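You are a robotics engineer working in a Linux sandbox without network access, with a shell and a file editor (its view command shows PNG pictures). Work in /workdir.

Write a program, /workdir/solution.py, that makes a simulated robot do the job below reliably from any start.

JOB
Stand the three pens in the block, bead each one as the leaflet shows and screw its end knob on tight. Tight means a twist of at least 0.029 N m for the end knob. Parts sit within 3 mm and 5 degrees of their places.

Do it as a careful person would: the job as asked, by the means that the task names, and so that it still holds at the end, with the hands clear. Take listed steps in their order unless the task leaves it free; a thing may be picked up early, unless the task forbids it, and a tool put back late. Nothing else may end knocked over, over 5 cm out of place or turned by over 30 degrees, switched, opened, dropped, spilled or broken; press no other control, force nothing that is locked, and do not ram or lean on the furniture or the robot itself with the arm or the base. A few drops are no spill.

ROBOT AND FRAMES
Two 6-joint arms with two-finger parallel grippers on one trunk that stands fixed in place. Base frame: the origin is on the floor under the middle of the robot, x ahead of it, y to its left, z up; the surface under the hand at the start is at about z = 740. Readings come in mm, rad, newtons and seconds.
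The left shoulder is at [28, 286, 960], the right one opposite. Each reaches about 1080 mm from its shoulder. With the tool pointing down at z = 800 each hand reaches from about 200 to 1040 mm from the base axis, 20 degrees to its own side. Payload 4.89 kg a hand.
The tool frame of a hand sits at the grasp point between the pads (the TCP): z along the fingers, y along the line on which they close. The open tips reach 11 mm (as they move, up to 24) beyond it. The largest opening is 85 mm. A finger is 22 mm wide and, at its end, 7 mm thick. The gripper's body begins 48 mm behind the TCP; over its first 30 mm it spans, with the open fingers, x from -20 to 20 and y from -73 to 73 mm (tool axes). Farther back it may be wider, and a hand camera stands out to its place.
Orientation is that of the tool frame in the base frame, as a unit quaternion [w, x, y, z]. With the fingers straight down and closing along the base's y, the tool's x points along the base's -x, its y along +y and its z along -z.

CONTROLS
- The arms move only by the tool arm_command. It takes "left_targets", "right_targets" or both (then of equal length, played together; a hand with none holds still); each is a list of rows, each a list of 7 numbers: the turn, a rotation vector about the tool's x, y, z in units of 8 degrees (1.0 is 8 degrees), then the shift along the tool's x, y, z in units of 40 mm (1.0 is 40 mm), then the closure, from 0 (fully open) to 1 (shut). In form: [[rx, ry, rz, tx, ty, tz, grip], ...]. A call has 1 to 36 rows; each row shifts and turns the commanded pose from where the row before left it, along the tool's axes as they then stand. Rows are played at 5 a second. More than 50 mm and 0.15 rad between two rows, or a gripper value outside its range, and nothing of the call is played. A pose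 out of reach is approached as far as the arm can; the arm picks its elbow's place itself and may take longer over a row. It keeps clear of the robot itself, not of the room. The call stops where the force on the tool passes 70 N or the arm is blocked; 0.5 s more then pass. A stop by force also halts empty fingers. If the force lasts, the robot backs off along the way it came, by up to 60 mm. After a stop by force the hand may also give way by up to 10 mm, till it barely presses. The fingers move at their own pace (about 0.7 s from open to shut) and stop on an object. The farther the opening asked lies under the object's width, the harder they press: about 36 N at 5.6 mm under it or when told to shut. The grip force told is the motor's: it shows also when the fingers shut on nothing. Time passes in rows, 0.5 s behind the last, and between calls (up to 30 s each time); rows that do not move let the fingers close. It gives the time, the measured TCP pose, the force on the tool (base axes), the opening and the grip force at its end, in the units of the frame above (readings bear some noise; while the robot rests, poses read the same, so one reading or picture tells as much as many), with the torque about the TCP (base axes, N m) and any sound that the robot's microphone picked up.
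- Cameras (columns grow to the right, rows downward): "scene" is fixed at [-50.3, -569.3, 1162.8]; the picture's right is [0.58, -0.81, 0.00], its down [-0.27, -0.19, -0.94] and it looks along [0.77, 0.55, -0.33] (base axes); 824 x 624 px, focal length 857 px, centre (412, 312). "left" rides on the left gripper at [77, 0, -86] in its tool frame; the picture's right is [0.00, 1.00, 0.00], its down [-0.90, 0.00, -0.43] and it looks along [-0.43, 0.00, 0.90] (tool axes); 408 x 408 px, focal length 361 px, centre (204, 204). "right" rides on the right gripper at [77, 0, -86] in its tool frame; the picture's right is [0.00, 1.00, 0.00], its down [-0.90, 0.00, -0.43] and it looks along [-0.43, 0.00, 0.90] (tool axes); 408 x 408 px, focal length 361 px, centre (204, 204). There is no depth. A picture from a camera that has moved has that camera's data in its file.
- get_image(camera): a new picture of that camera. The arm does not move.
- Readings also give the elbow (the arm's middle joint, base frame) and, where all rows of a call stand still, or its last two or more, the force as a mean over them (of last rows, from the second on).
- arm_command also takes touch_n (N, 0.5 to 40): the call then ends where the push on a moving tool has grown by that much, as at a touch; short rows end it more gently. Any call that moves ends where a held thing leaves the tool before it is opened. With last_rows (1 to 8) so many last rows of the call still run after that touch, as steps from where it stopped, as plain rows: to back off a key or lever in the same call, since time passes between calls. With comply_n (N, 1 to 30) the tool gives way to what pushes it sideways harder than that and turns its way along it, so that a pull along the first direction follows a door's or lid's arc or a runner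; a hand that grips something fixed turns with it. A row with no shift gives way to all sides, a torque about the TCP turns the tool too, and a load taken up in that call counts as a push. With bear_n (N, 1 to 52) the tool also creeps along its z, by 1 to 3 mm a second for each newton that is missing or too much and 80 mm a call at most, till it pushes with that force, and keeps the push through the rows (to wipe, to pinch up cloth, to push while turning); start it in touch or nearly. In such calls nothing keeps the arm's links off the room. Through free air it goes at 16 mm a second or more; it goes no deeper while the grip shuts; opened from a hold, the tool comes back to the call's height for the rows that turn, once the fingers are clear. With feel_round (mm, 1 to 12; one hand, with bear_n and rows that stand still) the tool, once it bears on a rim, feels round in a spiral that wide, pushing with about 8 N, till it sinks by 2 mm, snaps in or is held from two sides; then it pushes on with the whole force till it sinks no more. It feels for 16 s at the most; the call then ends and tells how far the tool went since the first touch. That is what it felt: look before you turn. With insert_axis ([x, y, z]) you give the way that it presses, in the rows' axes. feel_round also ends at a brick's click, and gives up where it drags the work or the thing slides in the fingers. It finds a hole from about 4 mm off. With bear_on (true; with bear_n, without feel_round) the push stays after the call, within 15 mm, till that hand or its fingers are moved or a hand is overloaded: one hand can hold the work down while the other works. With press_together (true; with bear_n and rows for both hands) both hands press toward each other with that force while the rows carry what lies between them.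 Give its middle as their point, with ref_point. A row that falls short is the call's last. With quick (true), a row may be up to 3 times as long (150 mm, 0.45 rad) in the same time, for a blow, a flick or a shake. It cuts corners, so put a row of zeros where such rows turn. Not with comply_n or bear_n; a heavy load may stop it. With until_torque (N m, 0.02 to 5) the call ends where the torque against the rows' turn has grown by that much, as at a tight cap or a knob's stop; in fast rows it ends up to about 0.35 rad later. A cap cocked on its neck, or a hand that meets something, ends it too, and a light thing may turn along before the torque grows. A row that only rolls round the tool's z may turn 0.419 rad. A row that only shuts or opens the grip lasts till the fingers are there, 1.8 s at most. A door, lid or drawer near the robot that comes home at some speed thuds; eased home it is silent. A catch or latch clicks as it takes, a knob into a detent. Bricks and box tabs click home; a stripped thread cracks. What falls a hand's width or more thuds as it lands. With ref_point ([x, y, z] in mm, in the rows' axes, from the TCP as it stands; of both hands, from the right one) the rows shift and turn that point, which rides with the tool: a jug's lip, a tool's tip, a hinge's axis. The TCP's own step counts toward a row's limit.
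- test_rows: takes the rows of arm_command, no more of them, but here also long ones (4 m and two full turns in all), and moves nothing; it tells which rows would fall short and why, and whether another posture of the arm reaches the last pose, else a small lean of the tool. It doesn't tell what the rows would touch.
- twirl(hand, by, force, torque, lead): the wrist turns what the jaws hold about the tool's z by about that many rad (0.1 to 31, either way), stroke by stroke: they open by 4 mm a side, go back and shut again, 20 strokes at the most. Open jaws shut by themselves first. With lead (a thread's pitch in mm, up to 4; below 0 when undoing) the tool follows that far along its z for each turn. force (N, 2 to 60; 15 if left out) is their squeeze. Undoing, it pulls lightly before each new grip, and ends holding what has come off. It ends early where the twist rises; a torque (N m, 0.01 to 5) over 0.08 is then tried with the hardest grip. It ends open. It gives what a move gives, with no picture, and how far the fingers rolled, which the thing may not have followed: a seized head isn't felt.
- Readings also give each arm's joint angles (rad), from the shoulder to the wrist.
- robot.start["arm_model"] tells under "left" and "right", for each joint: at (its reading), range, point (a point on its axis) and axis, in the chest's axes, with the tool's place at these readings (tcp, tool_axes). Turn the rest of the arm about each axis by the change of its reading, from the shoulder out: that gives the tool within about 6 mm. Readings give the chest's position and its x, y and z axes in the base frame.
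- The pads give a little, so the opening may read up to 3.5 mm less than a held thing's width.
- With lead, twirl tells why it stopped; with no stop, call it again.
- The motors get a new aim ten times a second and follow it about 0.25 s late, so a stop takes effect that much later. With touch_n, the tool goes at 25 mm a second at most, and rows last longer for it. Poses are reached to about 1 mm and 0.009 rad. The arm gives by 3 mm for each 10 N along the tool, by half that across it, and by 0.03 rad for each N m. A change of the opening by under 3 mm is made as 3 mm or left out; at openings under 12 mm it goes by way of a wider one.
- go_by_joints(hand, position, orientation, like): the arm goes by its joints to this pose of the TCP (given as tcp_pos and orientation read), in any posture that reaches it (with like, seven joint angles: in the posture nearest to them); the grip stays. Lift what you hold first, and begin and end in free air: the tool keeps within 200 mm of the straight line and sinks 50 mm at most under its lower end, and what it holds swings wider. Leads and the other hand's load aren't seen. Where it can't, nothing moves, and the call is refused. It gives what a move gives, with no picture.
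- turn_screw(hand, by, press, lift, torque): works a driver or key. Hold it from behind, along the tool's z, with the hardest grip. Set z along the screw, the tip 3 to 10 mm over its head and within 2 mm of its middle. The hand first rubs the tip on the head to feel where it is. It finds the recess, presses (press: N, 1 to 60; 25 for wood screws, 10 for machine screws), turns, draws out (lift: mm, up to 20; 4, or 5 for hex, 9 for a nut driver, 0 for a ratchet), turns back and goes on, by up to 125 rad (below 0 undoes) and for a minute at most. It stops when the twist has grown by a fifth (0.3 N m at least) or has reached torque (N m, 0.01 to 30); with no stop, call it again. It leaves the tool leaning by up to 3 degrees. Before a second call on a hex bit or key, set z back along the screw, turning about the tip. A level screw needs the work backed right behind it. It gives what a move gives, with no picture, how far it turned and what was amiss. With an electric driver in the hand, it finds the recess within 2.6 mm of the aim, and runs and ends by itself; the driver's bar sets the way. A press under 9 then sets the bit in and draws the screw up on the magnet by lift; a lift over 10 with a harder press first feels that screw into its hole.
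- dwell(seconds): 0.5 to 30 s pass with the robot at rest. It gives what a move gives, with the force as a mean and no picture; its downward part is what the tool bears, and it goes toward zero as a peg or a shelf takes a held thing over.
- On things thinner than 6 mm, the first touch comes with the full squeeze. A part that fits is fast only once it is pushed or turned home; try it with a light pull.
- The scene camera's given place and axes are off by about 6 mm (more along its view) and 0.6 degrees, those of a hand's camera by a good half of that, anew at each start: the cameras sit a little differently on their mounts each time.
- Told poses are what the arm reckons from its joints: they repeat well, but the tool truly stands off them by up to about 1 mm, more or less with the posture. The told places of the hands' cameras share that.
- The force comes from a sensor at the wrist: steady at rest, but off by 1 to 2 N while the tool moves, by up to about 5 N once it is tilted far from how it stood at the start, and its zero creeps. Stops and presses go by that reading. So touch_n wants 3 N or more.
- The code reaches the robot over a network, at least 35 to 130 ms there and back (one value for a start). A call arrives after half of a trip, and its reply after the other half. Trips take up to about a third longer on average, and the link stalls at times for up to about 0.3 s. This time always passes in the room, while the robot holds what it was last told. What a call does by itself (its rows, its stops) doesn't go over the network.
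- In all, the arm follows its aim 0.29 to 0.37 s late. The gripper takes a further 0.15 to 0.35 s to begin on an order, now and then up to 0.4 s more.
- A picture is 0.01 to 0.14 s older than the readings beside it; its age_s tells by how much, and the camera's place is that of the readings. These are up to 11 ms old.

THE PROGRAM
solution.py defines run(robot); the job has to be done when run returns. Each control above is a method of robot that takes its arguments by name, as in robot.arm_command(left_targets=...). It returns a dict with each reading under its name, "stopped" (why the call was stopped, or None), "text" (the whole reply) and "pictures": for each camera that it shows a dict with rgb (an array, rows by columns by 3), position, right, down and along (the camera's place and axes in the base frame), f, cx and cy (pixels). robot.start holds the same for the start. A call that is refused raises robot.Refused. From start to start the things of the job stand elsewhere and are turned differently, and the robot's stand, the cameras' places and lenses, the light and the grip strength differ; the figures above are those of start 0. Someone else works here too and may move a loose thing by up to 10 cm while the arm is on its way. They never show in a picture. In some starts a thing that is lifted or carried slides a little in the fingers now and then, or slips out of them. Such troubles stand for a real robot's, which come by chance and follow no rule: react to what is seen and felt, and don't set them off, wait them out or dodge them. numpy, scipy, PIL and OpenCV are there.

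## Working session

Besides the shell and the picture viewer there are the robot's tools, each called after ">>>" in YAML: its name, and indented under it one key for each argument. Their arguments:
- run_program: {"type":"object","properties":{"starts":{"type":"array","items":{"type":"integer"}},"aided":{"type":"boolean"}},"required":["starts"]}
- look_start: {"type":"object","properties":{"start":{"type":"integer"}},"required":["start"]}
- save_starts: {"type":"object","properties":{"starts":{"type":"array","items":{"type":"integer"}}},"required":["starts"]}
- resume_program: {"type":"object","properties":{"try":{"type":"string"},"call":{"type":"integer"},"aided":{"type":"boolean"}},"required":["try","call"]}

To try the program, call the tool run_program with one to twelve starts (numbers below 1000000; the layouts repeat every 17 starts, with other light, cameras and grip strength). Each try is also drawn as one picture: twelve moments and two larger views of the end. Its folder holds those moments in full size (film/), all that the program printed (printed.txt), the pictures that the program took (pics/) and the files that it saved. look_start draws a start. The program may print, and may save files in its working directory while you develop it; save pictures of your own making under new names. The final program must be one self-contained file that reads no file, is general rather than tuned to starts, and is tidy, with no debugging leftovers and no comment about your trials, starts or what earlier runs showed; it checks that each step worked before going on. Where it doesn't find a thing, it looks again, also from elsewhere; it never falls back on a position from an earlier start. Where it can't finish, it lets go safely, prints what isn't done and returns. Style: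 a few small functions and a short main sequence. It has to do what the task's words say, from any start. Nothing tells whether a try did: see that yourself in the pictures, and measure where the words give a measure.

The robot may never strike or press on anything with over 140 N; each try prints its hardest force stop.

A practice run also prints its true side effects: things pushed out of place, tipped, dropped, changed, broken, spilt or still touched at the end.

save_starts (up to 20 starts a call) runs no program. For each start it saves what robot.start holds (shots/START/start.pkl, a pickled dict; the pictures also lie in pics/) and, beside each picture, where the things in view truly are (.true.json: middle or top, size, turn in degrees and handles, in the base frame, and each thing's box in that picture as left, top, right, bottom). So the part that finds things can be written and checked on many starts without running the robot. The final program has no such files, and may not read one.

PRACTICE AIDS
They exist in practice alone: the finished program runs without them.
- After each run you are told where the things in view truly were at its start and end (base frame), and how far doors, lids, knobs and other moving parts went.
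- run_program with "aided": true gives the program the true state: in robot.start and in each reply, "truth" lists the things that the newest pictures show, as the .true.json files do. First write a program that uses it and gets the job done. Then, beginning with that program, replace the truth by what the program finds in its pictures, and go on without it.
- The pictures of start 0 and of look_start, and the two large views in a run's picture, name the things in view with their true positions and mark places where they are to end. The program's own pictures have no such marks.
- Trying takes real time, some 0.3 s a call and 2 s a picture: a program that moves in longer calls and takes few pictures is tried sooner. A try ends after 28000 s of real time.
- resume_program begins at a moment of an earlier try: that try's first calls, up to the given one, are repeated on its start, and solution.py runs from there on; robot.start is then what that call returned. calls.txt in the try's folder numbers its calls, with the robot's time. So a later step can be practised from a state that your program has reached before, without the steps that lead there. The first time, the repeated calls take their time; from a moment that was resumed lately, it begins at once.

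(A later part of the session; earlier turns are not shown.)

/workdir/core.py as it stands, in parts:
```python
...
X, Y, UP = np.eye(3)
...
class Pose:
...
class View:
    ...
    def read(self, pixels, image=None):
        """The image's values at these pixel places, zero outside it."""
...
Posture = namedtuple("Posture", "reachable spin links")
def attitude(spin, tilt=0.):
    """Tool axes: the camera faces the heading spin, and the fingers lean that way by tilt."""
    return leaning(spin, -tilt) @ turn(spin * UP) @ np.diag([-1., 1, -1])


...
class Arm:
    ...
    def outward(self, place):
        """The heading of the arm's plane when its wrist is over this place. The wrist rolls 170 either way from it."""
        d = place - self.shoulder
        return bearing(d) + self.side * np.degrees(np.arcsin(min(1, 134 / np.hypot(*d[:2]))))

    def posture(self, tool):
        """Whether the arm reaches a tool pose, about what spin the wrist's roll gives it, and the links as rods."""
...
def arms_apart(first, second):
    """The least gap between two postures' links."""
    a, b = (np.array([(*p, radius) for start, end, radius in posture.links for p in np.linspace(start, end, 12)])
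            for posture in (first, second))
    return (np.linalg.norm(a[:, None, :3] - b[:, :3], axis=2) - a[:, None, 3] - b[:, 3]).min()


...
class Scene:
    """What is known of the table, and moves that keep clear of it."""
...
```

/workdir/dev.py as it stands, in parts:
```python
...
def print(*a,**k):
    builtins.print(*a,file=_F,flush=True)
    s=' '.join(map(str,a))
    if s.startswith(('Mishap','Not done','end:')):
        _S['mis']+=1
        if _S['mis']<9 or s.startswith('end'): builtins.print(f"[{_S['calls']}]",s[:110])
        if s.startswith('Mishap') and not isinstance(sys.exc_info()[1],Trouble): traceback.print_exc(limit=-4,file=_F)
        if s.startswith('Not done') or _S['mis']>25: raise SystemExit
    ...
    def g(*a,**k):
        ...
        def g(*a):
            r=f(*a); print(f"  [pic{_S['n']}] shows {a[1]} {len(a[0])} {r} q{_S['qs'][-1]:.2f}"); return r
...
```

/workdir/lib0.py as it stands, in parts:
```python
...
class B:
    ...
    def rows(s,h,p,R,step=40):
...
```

>>> run_program:
  starts: [1,4,5,6,7,8,10,11]
  aided: true

```text
start 1: the program ran to its end; ended at 2399 s after 1066 calls; force stops 0; side effects: none; picture: runs/021_start1/film.png
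truly, at the start (base frame, mm): pen block middle [786.0, 7.0, 763.0], turned 8.0 degrees; beadable pen middle [748.0, 221.0, 761.0], turned -99.0 degrees; small bead middle [553.0, -325.0, 748.0], turned -89.0 degrees; large bead middle [778.0, -150.0, 757.0], turned -141.0 degrees; hexagon bead middle [755.0, -324.0, 755.0], turned 95.0 degrees; beadable pen middle [740.0, 168.0, 761.0], turned -99.0 degrees; hexagon bead middle [653.0, -181.0, 755.0], turned -22.0 degrees; large bead middle [750.0, -264.0, 757.0], turned 95.0 degrees; small bead middle [690.0, -270.0, 755.0], turned 95.0 degrees; beadable pen middle [757.0, 272.0, 761.0], turned -99.0 degrees; large bead middle [695.0, -329.0, 757.0], turned 95.0 degrees; small bead middle [586.0, -168.0, 755.0], turned -32.0 degrees; hexagon bead middle [738.0, -164.0, 755.0], turned -2.0 degrees; end knob middle [625.0, -215.0, 755.0], turned 95.0 degrees; end knob middle [630.0, -275.0, 755.0], turned 95.0 degrees; end knob middle [635.0, -335.0, 755.0], turned 95.0 degrees
truly, at the end (base frame, mm): pen block middle [786.0, 7.0, 763.0], turned 8.0 degrees; beadable pen middle [724.0, -3.0, 814.0], turned -127.0 degrees; large bead middle [724.0, -3.0, 852.0], turned 124.0 degrees; hexagon bead middle [724.0, -4.0, 868.0], turned -18.0 degrees; beadable pen middle [786.0, 7.0, 814.0], turned -170.0 degrees; hexagon bead middle [786.0, 7.0, 836.0], turned -74.0 degrees; large bead middle [786.0, 8.0, 852.0], turned 142.0 degrees; small bead middle [786.0, 7.0, 868.0], turned 147.0 degrees; beadable pen middle [847.0, 16.0, 814.0], turned -176.0 degrees; large bead middle [847.0, 16.0, 838.0], turned 80.0 degrees; small bead middle [848.0, 16.0, 854.0], turned -81.0 degrees; hexagon bead middle [848.0,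 16.0, 868.0], turned -62.0 degrees; end knob middle [847.0, 16.0, 882.0], turned 128.0 degrees; end knob middle [786.0, 7.0, 882.0], turned 103.0 degrees; end knob middle [723.0, -4.0, 882.0], turned 152.0 degrees
[196] Mishap: the yellow part has slid in the fingers
[468] Mishap: the right arm stopped in row 5 (right hand): the held thing left the tool; the commanded pose is now t
[524] Mishap: the purple part has slid in the fingers
[586] Mishap: the right arm stopped in row 11 (right hand): the held thing left the tool; the commanded pose is now 
[1066] end: clock 2399.3 calls 1066 pics 285 cpu 75 tight 3

start 4: the program ran to its end; ended at 1867 s after 789 calls; force stops 0; side effects: none; picture: runs/021_start4/film.png
truly, at the start (base frame, mm): pen block middle [669.0, 79.0, 763.0], turned -82.0 degrees; beadable pen middle [699.0, 290.0, 761.0], turned -92.0 degrees; small bead middle [524.0, -189.0, 755.0], turned -166.0 degrees; large bead middle [589.0, 3.0, 750.0], turned 42.0 degrees; hexagon bead middle [679.0, -228.0, 755.0], turned 90.0 degrees; beadable pen middle [697.0, 237.0, 761.0], turned -92.0 degrees; hexagon bead middle [718.0, -38.0, 749.0], turned -177.0 degrees; large bead middle [679.0, -168.0, 757.0], turned 90.0 degrees; small bead middle [619.0, -169.0, 755.0], turned 90.0 degrees; beadable pen middle [701.0, 342.0, 761.0], turned -92.0 degrees; large bead middle [619.0, -229.0, 757.0], turned 90.0 degrees; small bead middle [707.0, -92.0, 755.0], turned -176.0 degrees; hexagon bead middle [658.0, -134.0, 755.0], turned 7.0 degrees; end knob middle [559.0, -109.0, 755.0], turned 90.0 degrees; end knob middle [559.0, -169.0, 755.0], turned 90.0 degrees; end knob middle [559.0, -229.0, 755.0], turned 90.0 degrees
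truly, at the end (base frame, mm): pen block middle [668.0, 78.0, 763.0], turned -82.0 degrees; beadable pen middle [659.0, 139.0, 814.0], turned -113.0 degrees; small bead middle [659.0, 139.0, 836.0], turned -171.0 degrees; large bead middle [659.0, 139.0, 852.0], turned 126.0 degrees; hexagon bead middle [659.0, 139.0, 868.0], turned 173.0 degrees; beadable pen middle [669.0, 78.0, 814.0], turned -80.0 degrees; hexagon bead middle [669.0, 78.0, 836.0], turned 170.0 degrees; large bead middle [669.0, 78.0, 852.0], turned 153.0 degrees; small bead middle [669.0, 78.0, 868.0], turned 148.0 degrees; beadable pen middle [677.0, 16.0, 814.0], turned -103.0 degrees; large bead middle [676.0, 16.0, 838.0], turned 147.0 degrees; small bead middle [677.0, 16.0, 854.0], turned -126.0 degrees; hexagon bead middle [676.0, 15.0, 868.0], turned 40.0 degrees; end knob middle [676.0, 15.0, 882.0], turned 120.0 degrees; end knob middle [669.0, 78.0, 882.0], turned 106.0 degrees; end knob middle [659.0, 139.0, 882.0], turned 147.0 degrees
[789] end: clock 1867.0 calls 789 pics 197 cpu 49 tight 3

start 5: the program ran to its end; ended at 2404 s after 1055 calls; force stops 0; side effects: none; picture: runs/021_start5/film.png
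truly, at the start (base frame, mm): pen block middle [760.0, 93.0, 763.0], turned -128.0 degrees; beadable pen middle [739.0, 296.0, 761.0], turned -80.0 degrees; small bead middle [734.0, -190.0, 755.0], turned -145.0 degrees; large bead middle [639.0, -51.0, 757.0], turned -88.0 degrees; hexagon bead middle [682.0, -224.0, 755.0], turned 88.0 degrees; beadable pen middle [749.0, 243.0, 761.0], turned -80.0 degrees; hexagon bead middle [674.0, -84.0, 755.0], turned -170.0 degrees; large bead middle [685.0, -164.0, 757.0], turned 88.0 degrees; small bead middle [653.0, -166.0, 755.0], turned -171.0 degrees; beadable pen middle [730.0, 347.0, 761.0], turned -80.0 degrees; large bead middle [609.0, -215.0, 757.0], turned -67.0 degrees; small bead middle [700.0, -23.0, 747.0], turned 177.0 degrees; hexagon bead middle [757.0, -22.0, 747.0], turned 173.0 degrees; end knob middle [567.0, -99.0, 755.0], turned 88.0 degrees; end knob middle [565.0, -159.0, 755.0], turned 88.0 degrees; end knob middle [562.0, -219.0, 755.0], turned 88.0 degrees
truly, at the end (base frame, mm): pen block middle [760.0, 93.0, 763.0], turned -128.0 degrees; beadable pen middle [798.0, 141.0, 814.0], turned -113.0 degrees; small bead middle [798.0, 140.0, 836.0], turned 167.0 degrees; large bead middle [797.0, 140.0, 852.0], turned -98.0 degrees; hexagon bead middle [797.0, 141.0, 868.0], turned 67.0 degrees; beadable pen middle [760.0, 92.0, 814.0], turned -97.0 degrees; hexagon bead middle [761.0, 92.0, 836.0], turned -132.0 degrees; large bead middle [760.0, 92.0, 852.0], turned -10.0 degrees; small bead middle [761.0, 92.0, 868.0], turned -116.0 degrees; beadable pen middle [722.0, 45.0, 814.0], turned -103.0 degrees; large bead middle [722.0, 46.0, 838.0], turned -5.0 degrees; small bead middle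 [722.0, 46.0, 854.0], turned 122.0 degrees; hexagon bead middle [722.0, 46.0, 868.0], turned -135.0 degrees; end knob middle [567.0, -99.0, 755.0], turned 88.0 degrees; end knob middle [797.0, 140.0, 884.0], turned 153.0 degrees; end knob middle [562.0, -219.0, 755.0], turned 88.0 degrees
[184] Mishap: the yellow has moved
[358] Mishap: the teal part has slid in the fingers
[630] Mishap: the left arm falls short
[677] Mishap: the left arm falls short
[724] Mishap: the left arm falls short
[774] Mishap: the left arm falls short
[822] Mishap: the left arm falls short
[868] Mishap: the left arm falls short
[1055] end: clock 2404.3 calls 1055 pics 324 cpu 94 tight 0

start 6: the program ran to its end; ended at 2317 s after 992 calls; force stops 0; side effects: none; picture: runs/021_start6/film.png
truly, at the start (base frame, mm): pen block middle [623.0, 9.0, 763.0], turned -58.0 degrees; beadable pen middle [593.0, 222.0, 761.0], turned -98.0 degrees; small bead middle [673.0, -322.0, 755.0], turned -88.0 degrees; large bead middle [536.0, -211.0, 757.0], turned -12.0 degrees; hexagon bead middle [608.0, -330.0, 755.0], turned 90.0 degrees; beadable pen middle [585.0, 170.0, 761.0], turned -98.0 degrees; hexagon bead middle [463.0, -142.0, 749.0], turned -175.0 degrees; large bead middle [607.0, -270.0, 757.0], turned 90.0 degrees; small bead middle [547.0, -271.0, 755.0], turned 90.0 degrees; beadable pen middle [600.0, 274.0, 761.0], turned -98.0 degrees; large bead middle [548.0, -331.0, 757.0], turned 90.0 degrees; small bead middle [448.0, -209.0, 754.0], turned 180.0 degrees; hexagon bead middle [604.0, -119.0, 747.0], turned -67.0 degrees; end knob middle [487.0, -211.0, 755.0], turned 90.0 degrees; end knob middle [487.0, -271.0, 755.0], turned 90.0 degrees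; end knob middle [488.0, -331.0, 755.0], turned 90.0 degrees
truly, at the end (base frame, mm): pen block middle [622.0, 10.0, 763.0], turned -58.0 degrees; beadable pen middle [589.0, 62.0, 814.0], turned -116.0 degrees; small bead middle [589.0, 62.0, 836.0], turned -8.0 degrees; large bead middle [589.0, 62.0, 852.0], turned 48.0 degrees; hexagon bead middle [589.0, 61.0, 868.0], turned 170.0 degrees; beadable pen middle [621.0, 10.0, 814.0], turned -82.0 degrees; hexagon bead middle [621.0, 10.0, 836.0], turned 103.0 degrees; large bead middle [621.0, 10.0, 852.0], turned 55.0 degrees; small bead middle [620.0, 11.0, 868.0], turned 60.0 degrees; beadable pen middle [655.0, -44.0, 814.0], turned -85.0 degrees; large bead middle [655.0, -45.0, 838.0], turned 172.0 degrees; small bead middle [655.0, -45.0, 854.0], turned -155.0 degrees; hexagon bead middle [655.0, -45.0, 868.0], turned -79.0 degrees; end knob middle [620.0, 11.0, 882.0], turned 116.0 degrees; end knob middle [589.0, 62.0, 882.0], turned 146.0 degrees; end knob middle [655.0, -45.0, 882.0], turned 155.0 degrees
[210] Mishap: the right arm stopped in row 14 (right hand): the held thing left the tool; the commanded pose is now 
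[366] Mishap: the teal part has slid in the fingers
[557] Mishap: the black part does not go onto the teal pen
[992] end: clock 2317.1 calls 992 pics 258 cpu 65 tight 3

start 7: the program ran to its end; ended at 1900 s after 841 calls; force stops 0; side effects: none; picture: runs/021_start7/film.png
truly, at the start (base frame, mm): pen block middle [758.0, 63.0, 763.0], turned 150.0 degrees; beadable pen middle [716.0, 270.0, 761.0], turned -91.0 degrees; small bead middle [766.0, -237.0, 755.0], turned -148.0 degrees; large bead middle [656.0, -71.0, 749.0], turned -96.0 degrees; hexagon bead middle [700.0, -273.0, 755.0], turned 95.0 degrees; beadable pen middle [715.0, 217.0, 761.0], turned -91.0 degrees; hexagon bead middle [749.0, -119.0, 755.0], turned 109.0 degrees; large bead middle [695.0, -213.0, 757.0], turned 95.0 degrees; small bead middle [606.0, -187.0, 755.0], turned 167.0 degrees; beadable pen middle [718.0, 322.0, 761.0], turned -91.0 degrees; large bead middle [640.0, -278.0, 757.0], turned 95.0 degrees; small bead middle [598.0, -119.0, 755.0], turned 179.0 degrees; hexagon bead middle [646.0, -153.0, 755.0], turned -18.0 degrees; end knob middle [517.0, -81.0, 746.0], turned -123.0 degrees; end knob middle [576.0, -223.0, 755.0], turned 95.0 degrees; end knob middle [581.0, -283.0, 755.0], turned 95.0 degrees
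truly, at the end (base frame, mm): pen block middle [757.0, 63.0, 763.0], turned 150.0 degrees; beadable pen middle [811.0, 32.0, 814.0], turned -98.0 degrees; small bead middle [811.0, 32.0, 836.0], turned -96.0 degrees; large bead middle [810.0, 32.0, 852.0], turned -63.0 degrees; hexagon bead middle [811.0, 32.0, 868.0], turned 161.0 degrees; beadable pen middle [758.0, 62.0, 814.0], turned -97.0 degrees; hexagon bead middle [758.0, 62.0, 836.0], turned 164.0 degrees; large bead middle [758.0, 61.0, 852.0], turned 144.0 degrees; small bead middle [759.0, 61.0, 868.0], turned -129.0 degrees; beadable pen middle [703.0, 94.0, 814.0], turned -97.0 degrees; large bead middle [703.0, 94.0, 838.0], turned 148.0 degrees; small bead middle [703.0, 94.0, 854.0], turned -134.0 degrees; hexagon bead middle [703.0, 93.0, 868.0], turned 49.0 degrees; end knob middle [703.0, 93.0, 882.0], turned 176.0 degrees; end knob middle [810.0, 32.0, 882.0], turned 134.0 degrees; end knob middle [759.0, 61.0, 882.0], turned 135.0 degrees
[350] Mishap: the black has moved
[841] end: clock 1900.3 calls 841 pics 212 cpu 49 tight 3

start 8: the program ran to its end; ended at 1830 s after 783 calls; force stops 0; side effects: none; picture: runs/021_start8/film.png
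truly, at the start (base frame, mm): pen block middle [614.0, -48.0, 763.0], turned -15.0 degrees; beadable pen middle [622.0, 187.0, 761.0], turned -89.0 degrees; small bead middle [668.0, -378.0, 755.0], turned 90.0 degrees; large bead middle [555.0, -222.0, 757.0], turned -89.0 degrees; hexagon bead middle [608.0, -378.0, 755.0], turned 90.0 degrees; beadable pen middle [623.0, 134.0, 761.0], turned -89.0 degrees; hexagon bead middle [467.0, -196.0, 749.0], turned 179.0 degrees; large bead middle [608.0, -318.0, 757.0], turned 90.0 degrees; small bead middle [548.0, -318.0, 755.0], turned 90.0 degrees; beadable pen middle [622.0, 239.0, 761.0], turned -89.0 degrees; large bead middle [568.0, -382.0, 757.0], turned 71.0 degrees; small bead middle [590.0, -230.0, 755.0], turned -174.0 degrees; hexagon bead middle [651.0, -192.0, 749.0], turned 176.0 degrees; end knob middle [488.0, -258.0, 755.0], turned 90.0 degrees; end knob middle [488.0, -318.0, 755.0], turned 90.0 degrees; end knob middle [488.0, -378.0, 755.0], turned 90.0 degrees
truly, at the end (base frame, mm): pen block middle [614.0, -48.0, 763.0], turned -15.0 degrees; beadable pen middle [554.0, -33.0, 814.0], turned -129.0 degrees; small bead middle [554.0, -33.0, 836.0], turned 164.0 degrees; large bead middle [554.0, -33.0, 852.0], turned -65.0 degrees; hexagon bead middle [554.0, -33.0, 868.0], turned 165.0 degrees; beadable pen middle [613.0, -48.0, 814.0], turned -171.0 degrees; hexagon bead middle [612.0, -49.0, 836.0], turned -136.0 degrees; large bead middle [612.0, -49.0, 852.0], turned 144.0 degrees; small bead middle [612.0, -49.0, 868.0], turned 147.0 degrees; beadable pen middle [674.0, -64.0, 814.0], turned 171.0 degrees; end knob middle [554.0, -33.0, 882.0], turned 162.0 degrees; end knob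 middle [612.0, -49.0, 882.0], turned 127.0 degrees
[783] end: clock 1829.7 calls 783 pics 198 cpu 47 tight 3

start 10: the program ran to its end; ended at 1750 s after 760 calls; force stops 0; side effects: none; picture: runs/021_start10/film.png
truly, at the start (base frame, mm): pen block middle [608.0, -77.0, 763.0], turned 37.0 degrees; beadable pen middle [590.0, 139.0, 761.0], turned -121.0 degrees; small bead middle [586.0, -360.0, 755.0], turned 180.0 degrees; large bead middle [598.0, -150.0, 750.0], turned 7.0 degrees; hexagon bead middle [556.0, -369.0, 755.0], turned 89.0 degrees; beadable pen middle [563.0, 94.0, 761.0], turned -121.0 degrees; hexagon bead middle [469.0, -298.0, 755.0], turned -99.0 degrees; large bead middle [557.0, -309.0, 757.0], turned 89.0 degrees; small bead middle [383.0, -222.0, 747.0], turned -73.0 degrees; beadable pen middle [617.0, 183.0, 761.0], turned -121.0 degrees; large bead middle [471.0, -374.0, 757.0], turned 29.0 degrees; small bead middle [471.0, -199.0, 755.0], turned -71.0 degrees; hexagon bead middle [607.0, -271.0, 755.0], turned 66.0 degrees; end knob middle [438.0, -247.0, 755.0], turned 89.0 degrees; end knob middle [437.0, -307.0, 755.0], turned 89.0 degrees; end knob middle [436.0, -367.0, 755.0], turned 89.0 degrees
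truly, at the end (base frame, mm): pen block middle [609.0, -77.0, 763.0], turned 37.0 degrees; beadable pen middle [559.0, -114.0, 814.0], turned -129.0 degrees; small bead middle [559.0, -114.0, 836.0], turned -53.0 degrees; large bead middle [559.0, -114.0, 852.0], turned 50.0 degrees; hexagon bead middle [560.0, -114.0, 868.0], turned 157.0 degrees; beadable pen middle [608.0, -78.0, 814.0], turned -127.0 degrees; hexagon bead middle [608.0, -78.0, 836.0], turned 40.0 degrees; large bead middle [608.0, -78.0, 852.0], turned 149.0 degrees; small bead middle [608.0, -78.0, 868.0], turned 84.0 degrees; beadable pen middle [658.0, -40.0, 814.0], turned -144.0 degrees; large bead middle [658.0, -41.0, 838.0], turned 61.0 degrees; hexagon bead middle [658.0, -41.0, 868.0], turned 100.0 degrees; end knob middle [608.0, -78.0, 882.0], turned 135.0 degrees; end knob middle [657.0, -42.0, 882.0], turned 156.0 degrees; bead board middle [532.0, -308.0, 744.0], turned -91.0 degrees; heart block middle [660.0, -535.0, 756.0], turned -82.0 degrees
[760] end: clock 1750.2 calls 760 pics 189 cpu 44 tight 3

start 11: the program ran to its end; ended at 1848 s after 798 calls; force stops 0; side effects: none; picture: runs/021_start11/film.png
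truly, at the start (base frame, mm): pen block middle [729.0, -69.0, 763.0], turned 35.0 degrees; beadable pen middle [676.0, 129.0, 761.0], turned -109.0 degrees; small bead middle [654.0, -334.0, 755.0], turned 160.0 degrees; large bead middle [712.0, -255.0, 757.0], turned 86.0 degrees; hexagon bead middle [703.0, -375.0, 755.0], turned 86.0 degrees; beadable pen middle [659.0, 79.0, 761.0], turned -109.0 degrees; hexagon bead middle [771.0, -233.0, 755.0], turned 40.0 degrees; large bead middle [584.0, -269.0, 757.0], turned 92.0 degrees; small bead middle [544.0, -196.0, 747.0], turned 134.0 degrees; beadable pen middle [693.0, 179.0, 761.0], turned -109.0 degrees; large bead middle [548.0, -351.0, 757.0], turned -17.0 degrees; small bead middle [762.0, -277.0, 755.0], turned 119.0 degrees; hexagon bead middle [631.0, -287.0, 755.0], turned -62.0 degrees; end knob middle [627.0, -181.0, 747.0], turned 63.0 degrees; end knob middle [588.0, -306.0, 755.0], turned 86.0 degrees; end knob middle [583.0, -366.0, 755.0], turned 86.0 degrees
truly, at the end (base frame, mm): pen block middle [729.0, -70.0, 763.0], turned 35.0 degrees; beadable pen middle [679.0, -106.0, 814.0], turned -130.0 degrees; small bead middle [679.0, -107.0, 836.0], turned -130.0 degrees; large bead middle [679.0, -107.0, 852.0], turned 147.0 degrees; hexagon bead middle [679.0, -107.0, 868.0], turned 153.0 degrees; beadable pen middle [729.0, -70.0, 814.0], turned -125.0 degrees; hexagon bead middle [729.0, -71.0, 836.0], turned 107.0 degrees; large bead middle [728.0, -72.0, 852.0], turned 139.0 degrees; small bead middle [728.0, -72.0, 868.0], turned 124.0 degrees; beadable pen middle [779.0, -35.0, 814.0], turned -132.0 degrees; large bead middle [779.0, -35.0, 838.0], turned -58.0 degrees;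 small bead middle [779.0, -35.0, 854.0], turned 177.0 degrees; hexagon bead middle [779.0, -36.0, 868.0], turned -20.0 degrees; end knob middle [779.0, -37.0, 882.0], turned 170.0 degrees; end knob middle [679.0, -108.0, 882.0], turned 139.0 degrees; end knob middle [728.0, -72.0, 882.0], turned 114.0 degrees
[798] end: clock 1848.5 calls 798 pics 197 cpu 46 tight 3
```

```bash
cd /workdir; ls -l --time-style=full-iso runs/021_start*/{solution.py,log.txt} | awk '{print $7,$9}' | cut -c1-8,19- | paste - - ; grep -m1 -B12 -A14 "Mishap: the left arm falls" runs/021_start5/log.txt | cut -c1-260; grep "GO left" runs/021_start5/log.txt | cut -c1-260 | tail -3
```

```text
03:04:03 runs/021_start1/log.txt	02:27:16 runs/021_start1/solution.py
02:56:44 runs/021_start10/log.txt	02:27:02 runs/021_start10/solution.py
02:58:48 runs/021_start11/log.txt	02:27:17 runs/021_start11/solution.py
02:59:07 runs/021_start4/log.txt	02:27:02 runs/021_start4/solution.py
02:52:38 runs/021_start5/log.txt	02:27:16 runs/021_start5/solution.py
03:04:26 runs/021_start6/log.txt	02:27:02 runs/021_start6/solution.py
03:00:46 runs/021_start7/log.txt	02:27:17 runs/021_start7/solution.py
02:59:14 runs/021_start8/log.txt	02:27:02 runs/021_start8/solution.py
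    <607> l [798.3, 141.1, 901.1] F[0.5, -0.1, 0.4] Tz-0.03 g12.1 j2.443 9 (left force on the tool changed by as much as was asked; t
  [pic192] peck 5.016
  [pic195] measure_block P([760.3, 92.0, 786.3] sl0.0 b0) q0.31
  [pic195] shows brass 3 True q0.56
  [pic195] measure_part P([797.3, 139.6, 883.7] sl0.3 b170) q0.60 true end knob d[0.3, -0.4, -0.3] T1
[616 t1426 pic195] screw_knob  pink
  [pic195] barrel_hold (L,P([787.0, 150.8, 816.2] sl124.0 b-38))
  [pic198] measure_block P([760.3, 92.0, 786.3] sl0.0 b0) q0.29
  [pic198] shows brass 3 True q0.50
  [pic198] measure_part P([797.2, 139.7, 883.5] sl0.6 b-154) q0.57 true end knob d[0.2, -0.3, -0.5] T1
[627 t1461 pic198] take  L brass P([797.2, 139.7, 883.5] sl0.6 b-154) P([797.2, 139.7, 903.0] sl180.0 b0)
   GO left from P([330.1, 539.9, 1060.1] sl180.0 b0) to P([797.2, 139.7, 933.0] sl180.0 b0) at P([572.1, 331.8, 994.4] sl179.9 b-147) rot [ -0.1   0.1 -62.4] J [-0.091, 0.091, 0.0, 1.864, 1.955, 1.571, 1.072]
Mishap: the left arm falls short
[630 t1466 pic198] withdraw 
[636 t1480 pic198] survey  1
  [pic206] find_mat P([658.0, -162.0, 748.0] sl0.0 b0)
  [pic206] trace_block P([760.0, 93.3, 787.7] sl0.0 b0)
  [pic209] measure_block P([760.0, 93.3, 787.7] sl0.0 b0) q0.39
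[661 t1526 pic209] screw_knob  pink
  [pic209] barrel_hold (L,P([787.0, 150.8, 816.2] sl124.0 b-38))
  [pic212] measure_block P([760.3, 92.0, 786.3] sl0.0 b0) q0.35
  [pic212] shows brass 3 True q0.55
  [pic212] measure_part P([797.3, 139.6, 883.7] sl0.5 b151) q0.60 true end knob d[0.3, -0.4, -0.3] T1
[674 t1567 pic212] take  L brass P([797.3, 139.6, 883.7] sl0.5 b151) P([797.3, 139.6, 903.2] sl180.0 b0)
   GO left from P([329.9, 540.1, 1060.1] sl179.9 b45) to P([797.3, 139.6, 933.2] sl180.0 b0) at P([557.4, 345.2, 997.1] sl179.7 b-149) rot [ -0.3   0.2 -66.3] J [-0.12, 0.052, 0.0, 1.897, 1.944, 1.569, 0.974]
Mishap: the left arm falls short
[677 t1572 pic212] withdraw 
   GO left from P([329.8, 540.1, 1060.0] sl179.9 b-27) to P([797.2, 139.7, 933.2] sl180.0 b0) at P([559.5, 344.1, 997.6] sl179.9 b32) rot [  0.1  -0.1 -65.9] J [-0.117, 0.054, 0.0, 1.895, 1.951, 1.573, 0.983]
   GO left from P([330.1, 540.1, 1060.0] sl180.0 b90) to P([797.3, 139.8, 933.1] sl180.0 b0) at P([559.1, 343.8, 998.4] sl179.6 b-130) rot [ -0.4   0.  -66. ] J [-0.119, 0.054, 0.0, 1.892, 1.941, 1.567, 0.979]
   GO left from P([330.0, 539.9, 1060.2] sl179.9 b-0) to P([797.3, 139.6, 933.4] sl180.0 b0) at P([558.2, 342.6, 997.3] sl179.5 b-163) rot [ -0.4   0.3 -66. ] J [-0.117, 0.054, 0.0, 1.894, 1.941, 1.569, 0.983]
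```

```bash
cd /workdir && cat > st.py <<'E'
import re,glob,sys,numpy as np
for f in sorted(glob.glob(f'/workdir/runs/{int(sys.argv[1]):03d}_start*/log.txt'),key=lambda f:int(re.search(r'start(\d+)',f)[1])):
    T=open(f).read(); print('==',re.search(r'start(\d+)',f)[1], 'minq', {k:min(map(float,re.findall(p,T)),default=None) for k,p in dict(white=r'shows white \d True q([\d.]+)',other=r'shows (?!white)\w+ \d True q([\d.]+)',rod=r'measure_rod P.*? q([\d.]+)',block=r'measure_block P.*? q([\d.]+)',pen=r'measure_pen P.*? q([\d.]+)').items()})
    print('  slip',[float(x) for x in re.findall(r'slippage (\S+)',T) if abs(float(x))>.9],'False',re.findall(r'shows (\w+ \d) False (q[\d.]+)',T))
    out=[]
    for seg in re.split(r'\] thread_part ',T)[1:]:
        kind=seg.split()[1]; p=[round(float(x),1) for x in re.findall(r'peck (\S+)',seg)]
        if kind=='brass' or len(p)>1 or (p and p[0]<12): out.append(f'{kind}{p}')
    print('  pecks',*out)
    out=[]
    for seg in re.split(r'\] turn_tight ',T)[1:]:
        seg=seg.split('withdraw')[0]; rows=re.findall(r'Tz(\S+) g(\S+) j(\S+)(.*)',seg)
        tot=sum(abs(float(b[2])-float(a[2])) for a,b in zip(rows,rows[1:]) if float(b[1])<15 and float(a[1])<15)+4.54
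        out.append(f"{tot/6.283:.1f}t stops{sum('torque' in r[3] for r in rows)} "+','.join(r[0] for r in rows[-4:]))
    print('  tight',*out,sep=' | ')
    for l in T.split('\n'):
        if re.search('thud|crack|sound|click|heard',l): print('  ',l[:160])
E
python st.py 21
```

```text
== 1 minq {'white': 0.48, 'other': 0.52, 'rod': 0.49, 'block': 0.26, 'pen': 0.69}
  slip [-2.6, -3.0] False [('yellow 3', 'q0.15'), ('purple 3', 'q0.33'), ('purple 3', 'q0.27'), ('purple 3', 'q0.29')]
  pecks brass[-0.5, 3.7] brass[-0.7, 3.5] brass[-0.2, 3.9]
  tight | 6.0t stops1 0.1,0.1,0.13,0.02 | 6.1t stops1 0.1,0.1,0.11,0.0 | 6.1t stops1 0.07,0.08,0.1,-0.02
== 4 minq {'white': 0.78, 'other': 0.52, 'rod': 0.42, 'block': 0.23, 'pen': 0.68}
  slip [-1.0] False []
  pecks white[-0.8, 15.8] brass[-0.7, -0.6, -0.5, 3.6] brass[-0.4, 3.7] brass[-0.3, 3.7]
  tight | 6.1t stops1 0.1,0.1,0.12,0.02 | 6.1t stops1 0.1,0.08,0.11,0.02 | 6.1t stops1 0.05,0.09,0.11,0.01
== 5 minq {'white': 0.74, 'other': 0.5, 'rod': 0.56, 'block': 0.29, 'pen': 0.7}
  slip [-1.6, -2.8, -1.4] False [('yellow 1', 'q0.00'), ('yellow 3', 'q0.16'), ('teal 3', 'q0.50')]
  pecks brass[1.3, 5.0]
  tight
== 6 minq {'white': 0.69, 'other': 0.51, 'rod': 0.56, 'block': 0.32, 'pen': 0.62}
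  slip [-1.0, -2.0, -1.0, -1.2] False [('yellow 3', 'q0.18'), ('teal 3', 'q0.49'), ('black 3', 'q0.21')]
  pecks black[-0.6, -0.1, -0.5, -0.9, 6.8, -0.6, -0.3, 6.4, -0.5, 6.6] brass[-0.3, 3.5] brass[-0.3, 3.9] brass[-0.3, 3.7]
  tight | 6.0t stops1 0.07,0.09,0.1,0.0 | 6.1t stops1 0.07,0.09,0.11,0.01 | 6.0t stops1 0.07,0.08,0.11,0.01
== 7 minq {'white': 0.75, 'other': 0.57, 'rod': 0.54, 'block': 0.28, 'pen': 0.66}
  slip [] False [('black 1', 'q0.00'), ('black 3', 'q0.15')]
  pecks brass[-0.9, -0.7, -0.9, -0.8, 3.2] brass[-0.7, -0.6, -0.6, -0.8, -0.8, -0.7, -0.6, -0.6, -0.7, -0.4, -0.5, -0.3, -0.5, -0.4, -0.7, -0.4, -0.3, 3.6] brass[-0.2, -0.2, -0.2, 3.8]
  tight | 6.1t stops1 0.06,0.07,0.1,-0.02 | 6.1t stops2 0.05,0.04,0.04,-0.02 | 6.0t stops1 0.04,0.04,0.06,-0.03
== 8 minq {'white': 0.81, 'other': 0.55, 'rod': 0.55, 'block': 0.22, 'pen': 0.71}
  slip [1.0, -1.0, -1.6] False []
  pecks brass[-0.7, 3.5] brass[-0.7, 3.5] brass[-0.7, -0.8, 3.5]
  tight | 6.0t stops1 0.0,-0.02,0.09,0.0 | 6.2t stops2 0.08,0.08,0.09,0.0 | 6.1t stops1 0.07,0.08,0.09,0.0
== 10 minq {'white': 0.7, 'other': 0.55, 'rod': 0.53, 'block': 0.23, 'pen': 0.67}
  slip [] False []
  pecks brass[-1.4, 2.5] brass[-0.4, 3.7] brass[-0.1, -0.1, 3.9]
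  tight | 6.7t stops3 0.07,0.08,0.1,-0.01 | 6.1t stops2 0.04,0.07,0.09,0.0 | 6.0t stops1 0.04,0.08,0.1,0.01
== 11 minq {'white': 0.71, 'other': 0.51, 'rod': 0.55, 'block': 0.23, 'pen': 0.67}
  slip [] False []
  pecks brass[-1.4, -1.1, -1.3, -1.4, -1.3, 2.8] brass[0.0, 3.8] brass[0.4, 4.4]
  tight | 6.0t stops1 0.04,0.06,0.09,0.0 | 6.1t stops1 0.08,0.08,0.1,-0.01 | 6.0t stops1 0.07,0.04,0.09,0.0
```

```bash
cd /workdir && sed -n '/thread_part  teal brass/,/screw_knob/p' runs/021_start7/log.txt | grep -v "peck\|measure_block\|shows" | cut -c1-130; grep "shows white" runs/021_start1/log.txt; python - <<'E'
from core import *
class R: start={f'{h}_{k}':v for h in('left','right') for k,v in dict(orientation=[0,0,1,0],tcp_pos=[0,0,0],finger_gap=85,ft_torque=[0,0,0]).items()}
sc=Scene(R); L,Rr=sc.arms
hold=Pose((787,150.8,816.2),attitude(-38,56))
for p,spin in (((572.1,331.8,994.4),87),((557.4,345.2,997.1),90)):
    t=Pose(p,attitude(spin)); a,b=L.posture(t),Rr.posture(hold)
    print(arms_apart(a,b),[[round(arms_apart(Posture(0,0,[x]),Posture(0,0,[y]))) for y in b.links] for x in a.links+[(t(-100*UP),t(-50*UP),60),(t(-50*UP),t(10*UP),40)]])
E
```

```text
[561 t1282 pic171] thread_part  teal brass
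  [pic174] measure_part P([580.6, -284.2, 754.7] sl0.2 b71) q0.86 true end knob d[-0.4, -1.2, -0.3] T0
[569 t1302 pic174] take  R brass P([580.6, -284.2, 754.7] sl0.2 b71) P([580.6, -284.2, 773.2] sl180.0 b0)
  [pic178] slippage -0.600
  [pic178] check_grip None P([0.2, 0.0, 18.1] sl179.7 b-140)
  [pic178] measure_rod P([757.5, 61.4, 745.7] sl0.3 b-22) q0.81 top [758.2, 61.1, 880.7] true beadable pen d[-0.1, -0.8, -0.8] T0
    <583> r [759.0, 63.7, 906.4] F[-1.2, -0.7, 1.2] Tz-0.01 g11.9 j-2.44 7 (right force on the tool changed by as much as was aske
    <585> r [757.5, 61.1, 906.3] F[-0.6, -0.2, 1.5] Tz0.03 g11.9 j-2.45 5 (right force on the tool changed by as much as was asked
    <587> r [757.5, 61.4, 906.3] F[-0.2, 0.1, 1.2] Tz0.0 g11.9 j-2.442 6 (right force on the tool changed by as much as was asked;
    <589> r [758.9, 61.1, 906.5] F[-0.4, -0.3, 0.8] Tz0.01 g11.9 j-2.443 5 (right force on the tool changed by as much as was aske
    <591> r [758.3, 61.6, 906.5] F[-0.7, -0.3, 0.8] Tz0.02 g11.9 j-2.442 5 (right force on the tool changed by as much as was aske
    <593> r [757.9, 61.2, 906.4] F[-0.3, -0.5, 0.5] Tz0.01 g11.9 j-2.442 6 (right force on the tool changed by as much as was aske
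    <595> r [758.2, 60.3, 906.3] F[-0.3, -0.7, 1.2] Tz-0.01 g11.9 j-2.452 6 (right force on the tool changed by as much as was ask
    <597> r [756.7, 61.9, 906.3] F[-0.3, -0.8, 0.5] Tz0.01 g11.9 j-2.44 6 (right force on the tool changed by as much as was asked
    <599> r [758.4, 61.0, 906.4] F[-0.9, -0.5, 0.2] Tz0.0 g11.9 j-2.443 6 (right force on the tool changed by as much as was asked
  [pic181] slippage -0.400
  [pic181] check_grip None P([0.2, 0.0, 18.1] sl179.7 b-140)
  [pic181] measure_rod P([757.5, 61.4, 745.8] sl0.5 b-30) q0.81 top [758.5, 60.8, 880.8] true beadable pen d[0.0, -0.9, -0.7] T0
    <609> r [759.4, 63.3, 906.3] F[-0.8, -0.2, 1.3] Tz0.01 g11.9 j-2.442 5 (right force on the tool changed by as much as was aske
    <611> r [758.1, 60.3, 906.4] F[-0.3, -0.3, 1.8] Tz-0.02 g11.9 j-2.442 6 (right force on the tool changed by as much as was ask
    <613> r [758.1, 61.5, 906.2] F[-0.6, -0.1, 0.6] Tz-0.01 g11.9 j-2.443 6 (right force on the tool changed by as much as was ask
    <615> r [758.6, 60.9, 906.4] F[-0.5, -0.6, 0.2] Tz0.0 g11.9 j-2.445 5 (right force on the tool changed by as much as was asked
    <617> r [758.3, 60.9, 906.3] F[-0.1, -0.6, 0.9] Tz0.0 g11.9 j-2.443 6 (right force on the tool changed by as much as was asked
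    <619> r [758.9, 60.4, 906.6] F[-0.9, -0.3, 0.5] Tz0.0 g11.9 j-2.445 6 (right force on the tool changed by as much as was asked
    <621> r [758.3, 61.0, 906.3] F[-0.5, -0.5, 1.3] Tz0.0 g11.9 j-2.443 6 (right force on the tool changed by as much as was asked
    <623> r [756.7, 61.1, 906.2] F[-0.8, -0.2, 0.8] Tz0.01 g11.9 j-2.443 5 (right force on the tool changed by as much as was aske
    <625> r [759.3, 61.1, 902.3] F[-1.2, -0.3, 0.7] Tz0.01 g11.9 j-2.443 8 (right force on the tool changed by as much as was aske
  [pic184] measure_part P([758.8, 59.9, 883.9] sl0.5 b135) q0.71 true end knob d[-0.2, -1.1, -0.1] T1
[634 t1431 pic184] screw_knob  teal
  [pic49] shows white 3 True q0.64
  [pic50] shows white 1 True q0.48
  [pic53] shows white 3 True q0.73
  [pic54] shows white 1 True q0.73
  [pic60] shows white 3 True q0.69
67.10374286457093 [[351, 484, 528, 523, 549, 708], [423, 400, 310, 281, 268, 441], [337, 310, 244, 232, 221, 384], [327, 291, 236, 200, 191, 341], [368, 199, 122, 79, 67, 234], [325, 159, 100, 81, 72, 223], [347, 151, 62, 15, 2, 177], [367, 150, 48, -1, -14, 161]]
78.56555914606048 [[356, 491, 538, 533, 560, 719], [428, 416, 323, 296, 283, 457], [340, 323, 254, 243, 232, 397], [330, 304, 244, 209, 199, 353], [370, 214, 132, 91, 79, 249], [327, 173, 106, 87, 79, 234], [348, 168, 73, 31, 17, 194], [368, 167, 61, 19, 6, 179]]
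```

```bash
cd /workdir && cat > pk.py <<'E'
import re,glob,sys,numpy as np
from core import *
rows=[]
for f in [f for r in sys.argv[1:] for f in sorted(glob.glob(f'/workdir/runs/{int(r):03d}_start*/log.txt'))]:
    for seg in re.split(r'\] thread_part ',open(f).read())[1:]:
        if seg.split()[1]!='brass': continue
        last=None
        for l in seg.split('\n'):
            if m:=re.search(r'slippage (\S+)',l): sl=float(m[1])
            if m:=re.search(r'check_grip None P\((\[.*?\])',l): held=np.array(eval(m[1]))
            if m:=re.search(r' top (\[.*?\])',l): top=np.array(eval(m[1]))
            if m:=re.search(r'<\d+> (.) (\[.*?\])',l): last=(m[1],np.array(eval(m[2])))
            if (m:=re.search(r'peck (\S+)',l)) and last:
                a=Arm.__new__(Arm); a.side=1 if last[0]=='l' else -1; a.shoulder=np.array([60,420*a.side,960.])
                ax=attitude(a.outward(top)+140); d=(last[1]+ax@held-top)@ax
                rows.append((d[0],d[1],sl,held[0],float(m[1])>2,a.side)); last=None
R=np.array(rows); S=R[R[:,4]>0]
print(len(R),len(S)); print(np.round(S[:,[0,1,2,3,5]],1).tolist())
print('x',S[:,0].mean().round(2),S[:,0].std().round(2),'y',S[:,1].mean().round(2),S[:,1].std().round(2),'x+slip',(S[:,0]+S[:,2]).mean().round(2),(S[:,0]+S[:,2]).std().round(2),'x-held',(S[:,0]-S[:,3]).std().round(2))
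E
python pk.py 21
```

```text
73 22
[[-0.4, 0.3, -0.6, -0.2, -1.0], [0.7, 0.0, -0.2, -0.2, -1.0], [0.2, -0.1, -0.4, 0.0, 1.0], [-0.5, 0.7, 0.2, 0.0, -1.0], [-0.2, -0.2, 0.4, -0.4, -1.0], [-1.0, 0.1, 0.4, 0.1, -1.0], [-0.3, 0.5, 0.4, 0.1, -1.0], [-0.5, -0.4, 0.6, 0.0, -1.0], [-0.5, -0.2, 0.4, -0.1, -1.0], [1.0, -0.5, -0.6, 0.1, -1.0], [0.5, 0.0, -0.8, 0.1, -1.0], [1.0, -0.3, -0.2, -0.3, -1.0], [-0.1, -0.4, -1.4, 0.2, 1.0], [-0.0, -0.2, -0.4, 0.4, -1.0], [-0.1, 0.7, -0.6, -0.5, -1.0], [0.4, -0.0, -0.0, -0.0, -1.0], [1.3, -0.6, -0.2, -0.2, -1.0], [0.9, -0.5, -0.4, 0.2, -1.0], [0.8, -0.5, -0.2, 0.1, -1.0], [0.1, -0.6, -0.2, -0.3, -1.0], [-0.5, 0.0, 0.2, -0.4, -1.0], [-0.6, -0.5, -0.0, -0.2, -1.0]]
x 0.09 0.62 y -0.13 0.39 x+slip -0.07 0.61 x-held 0.65
```

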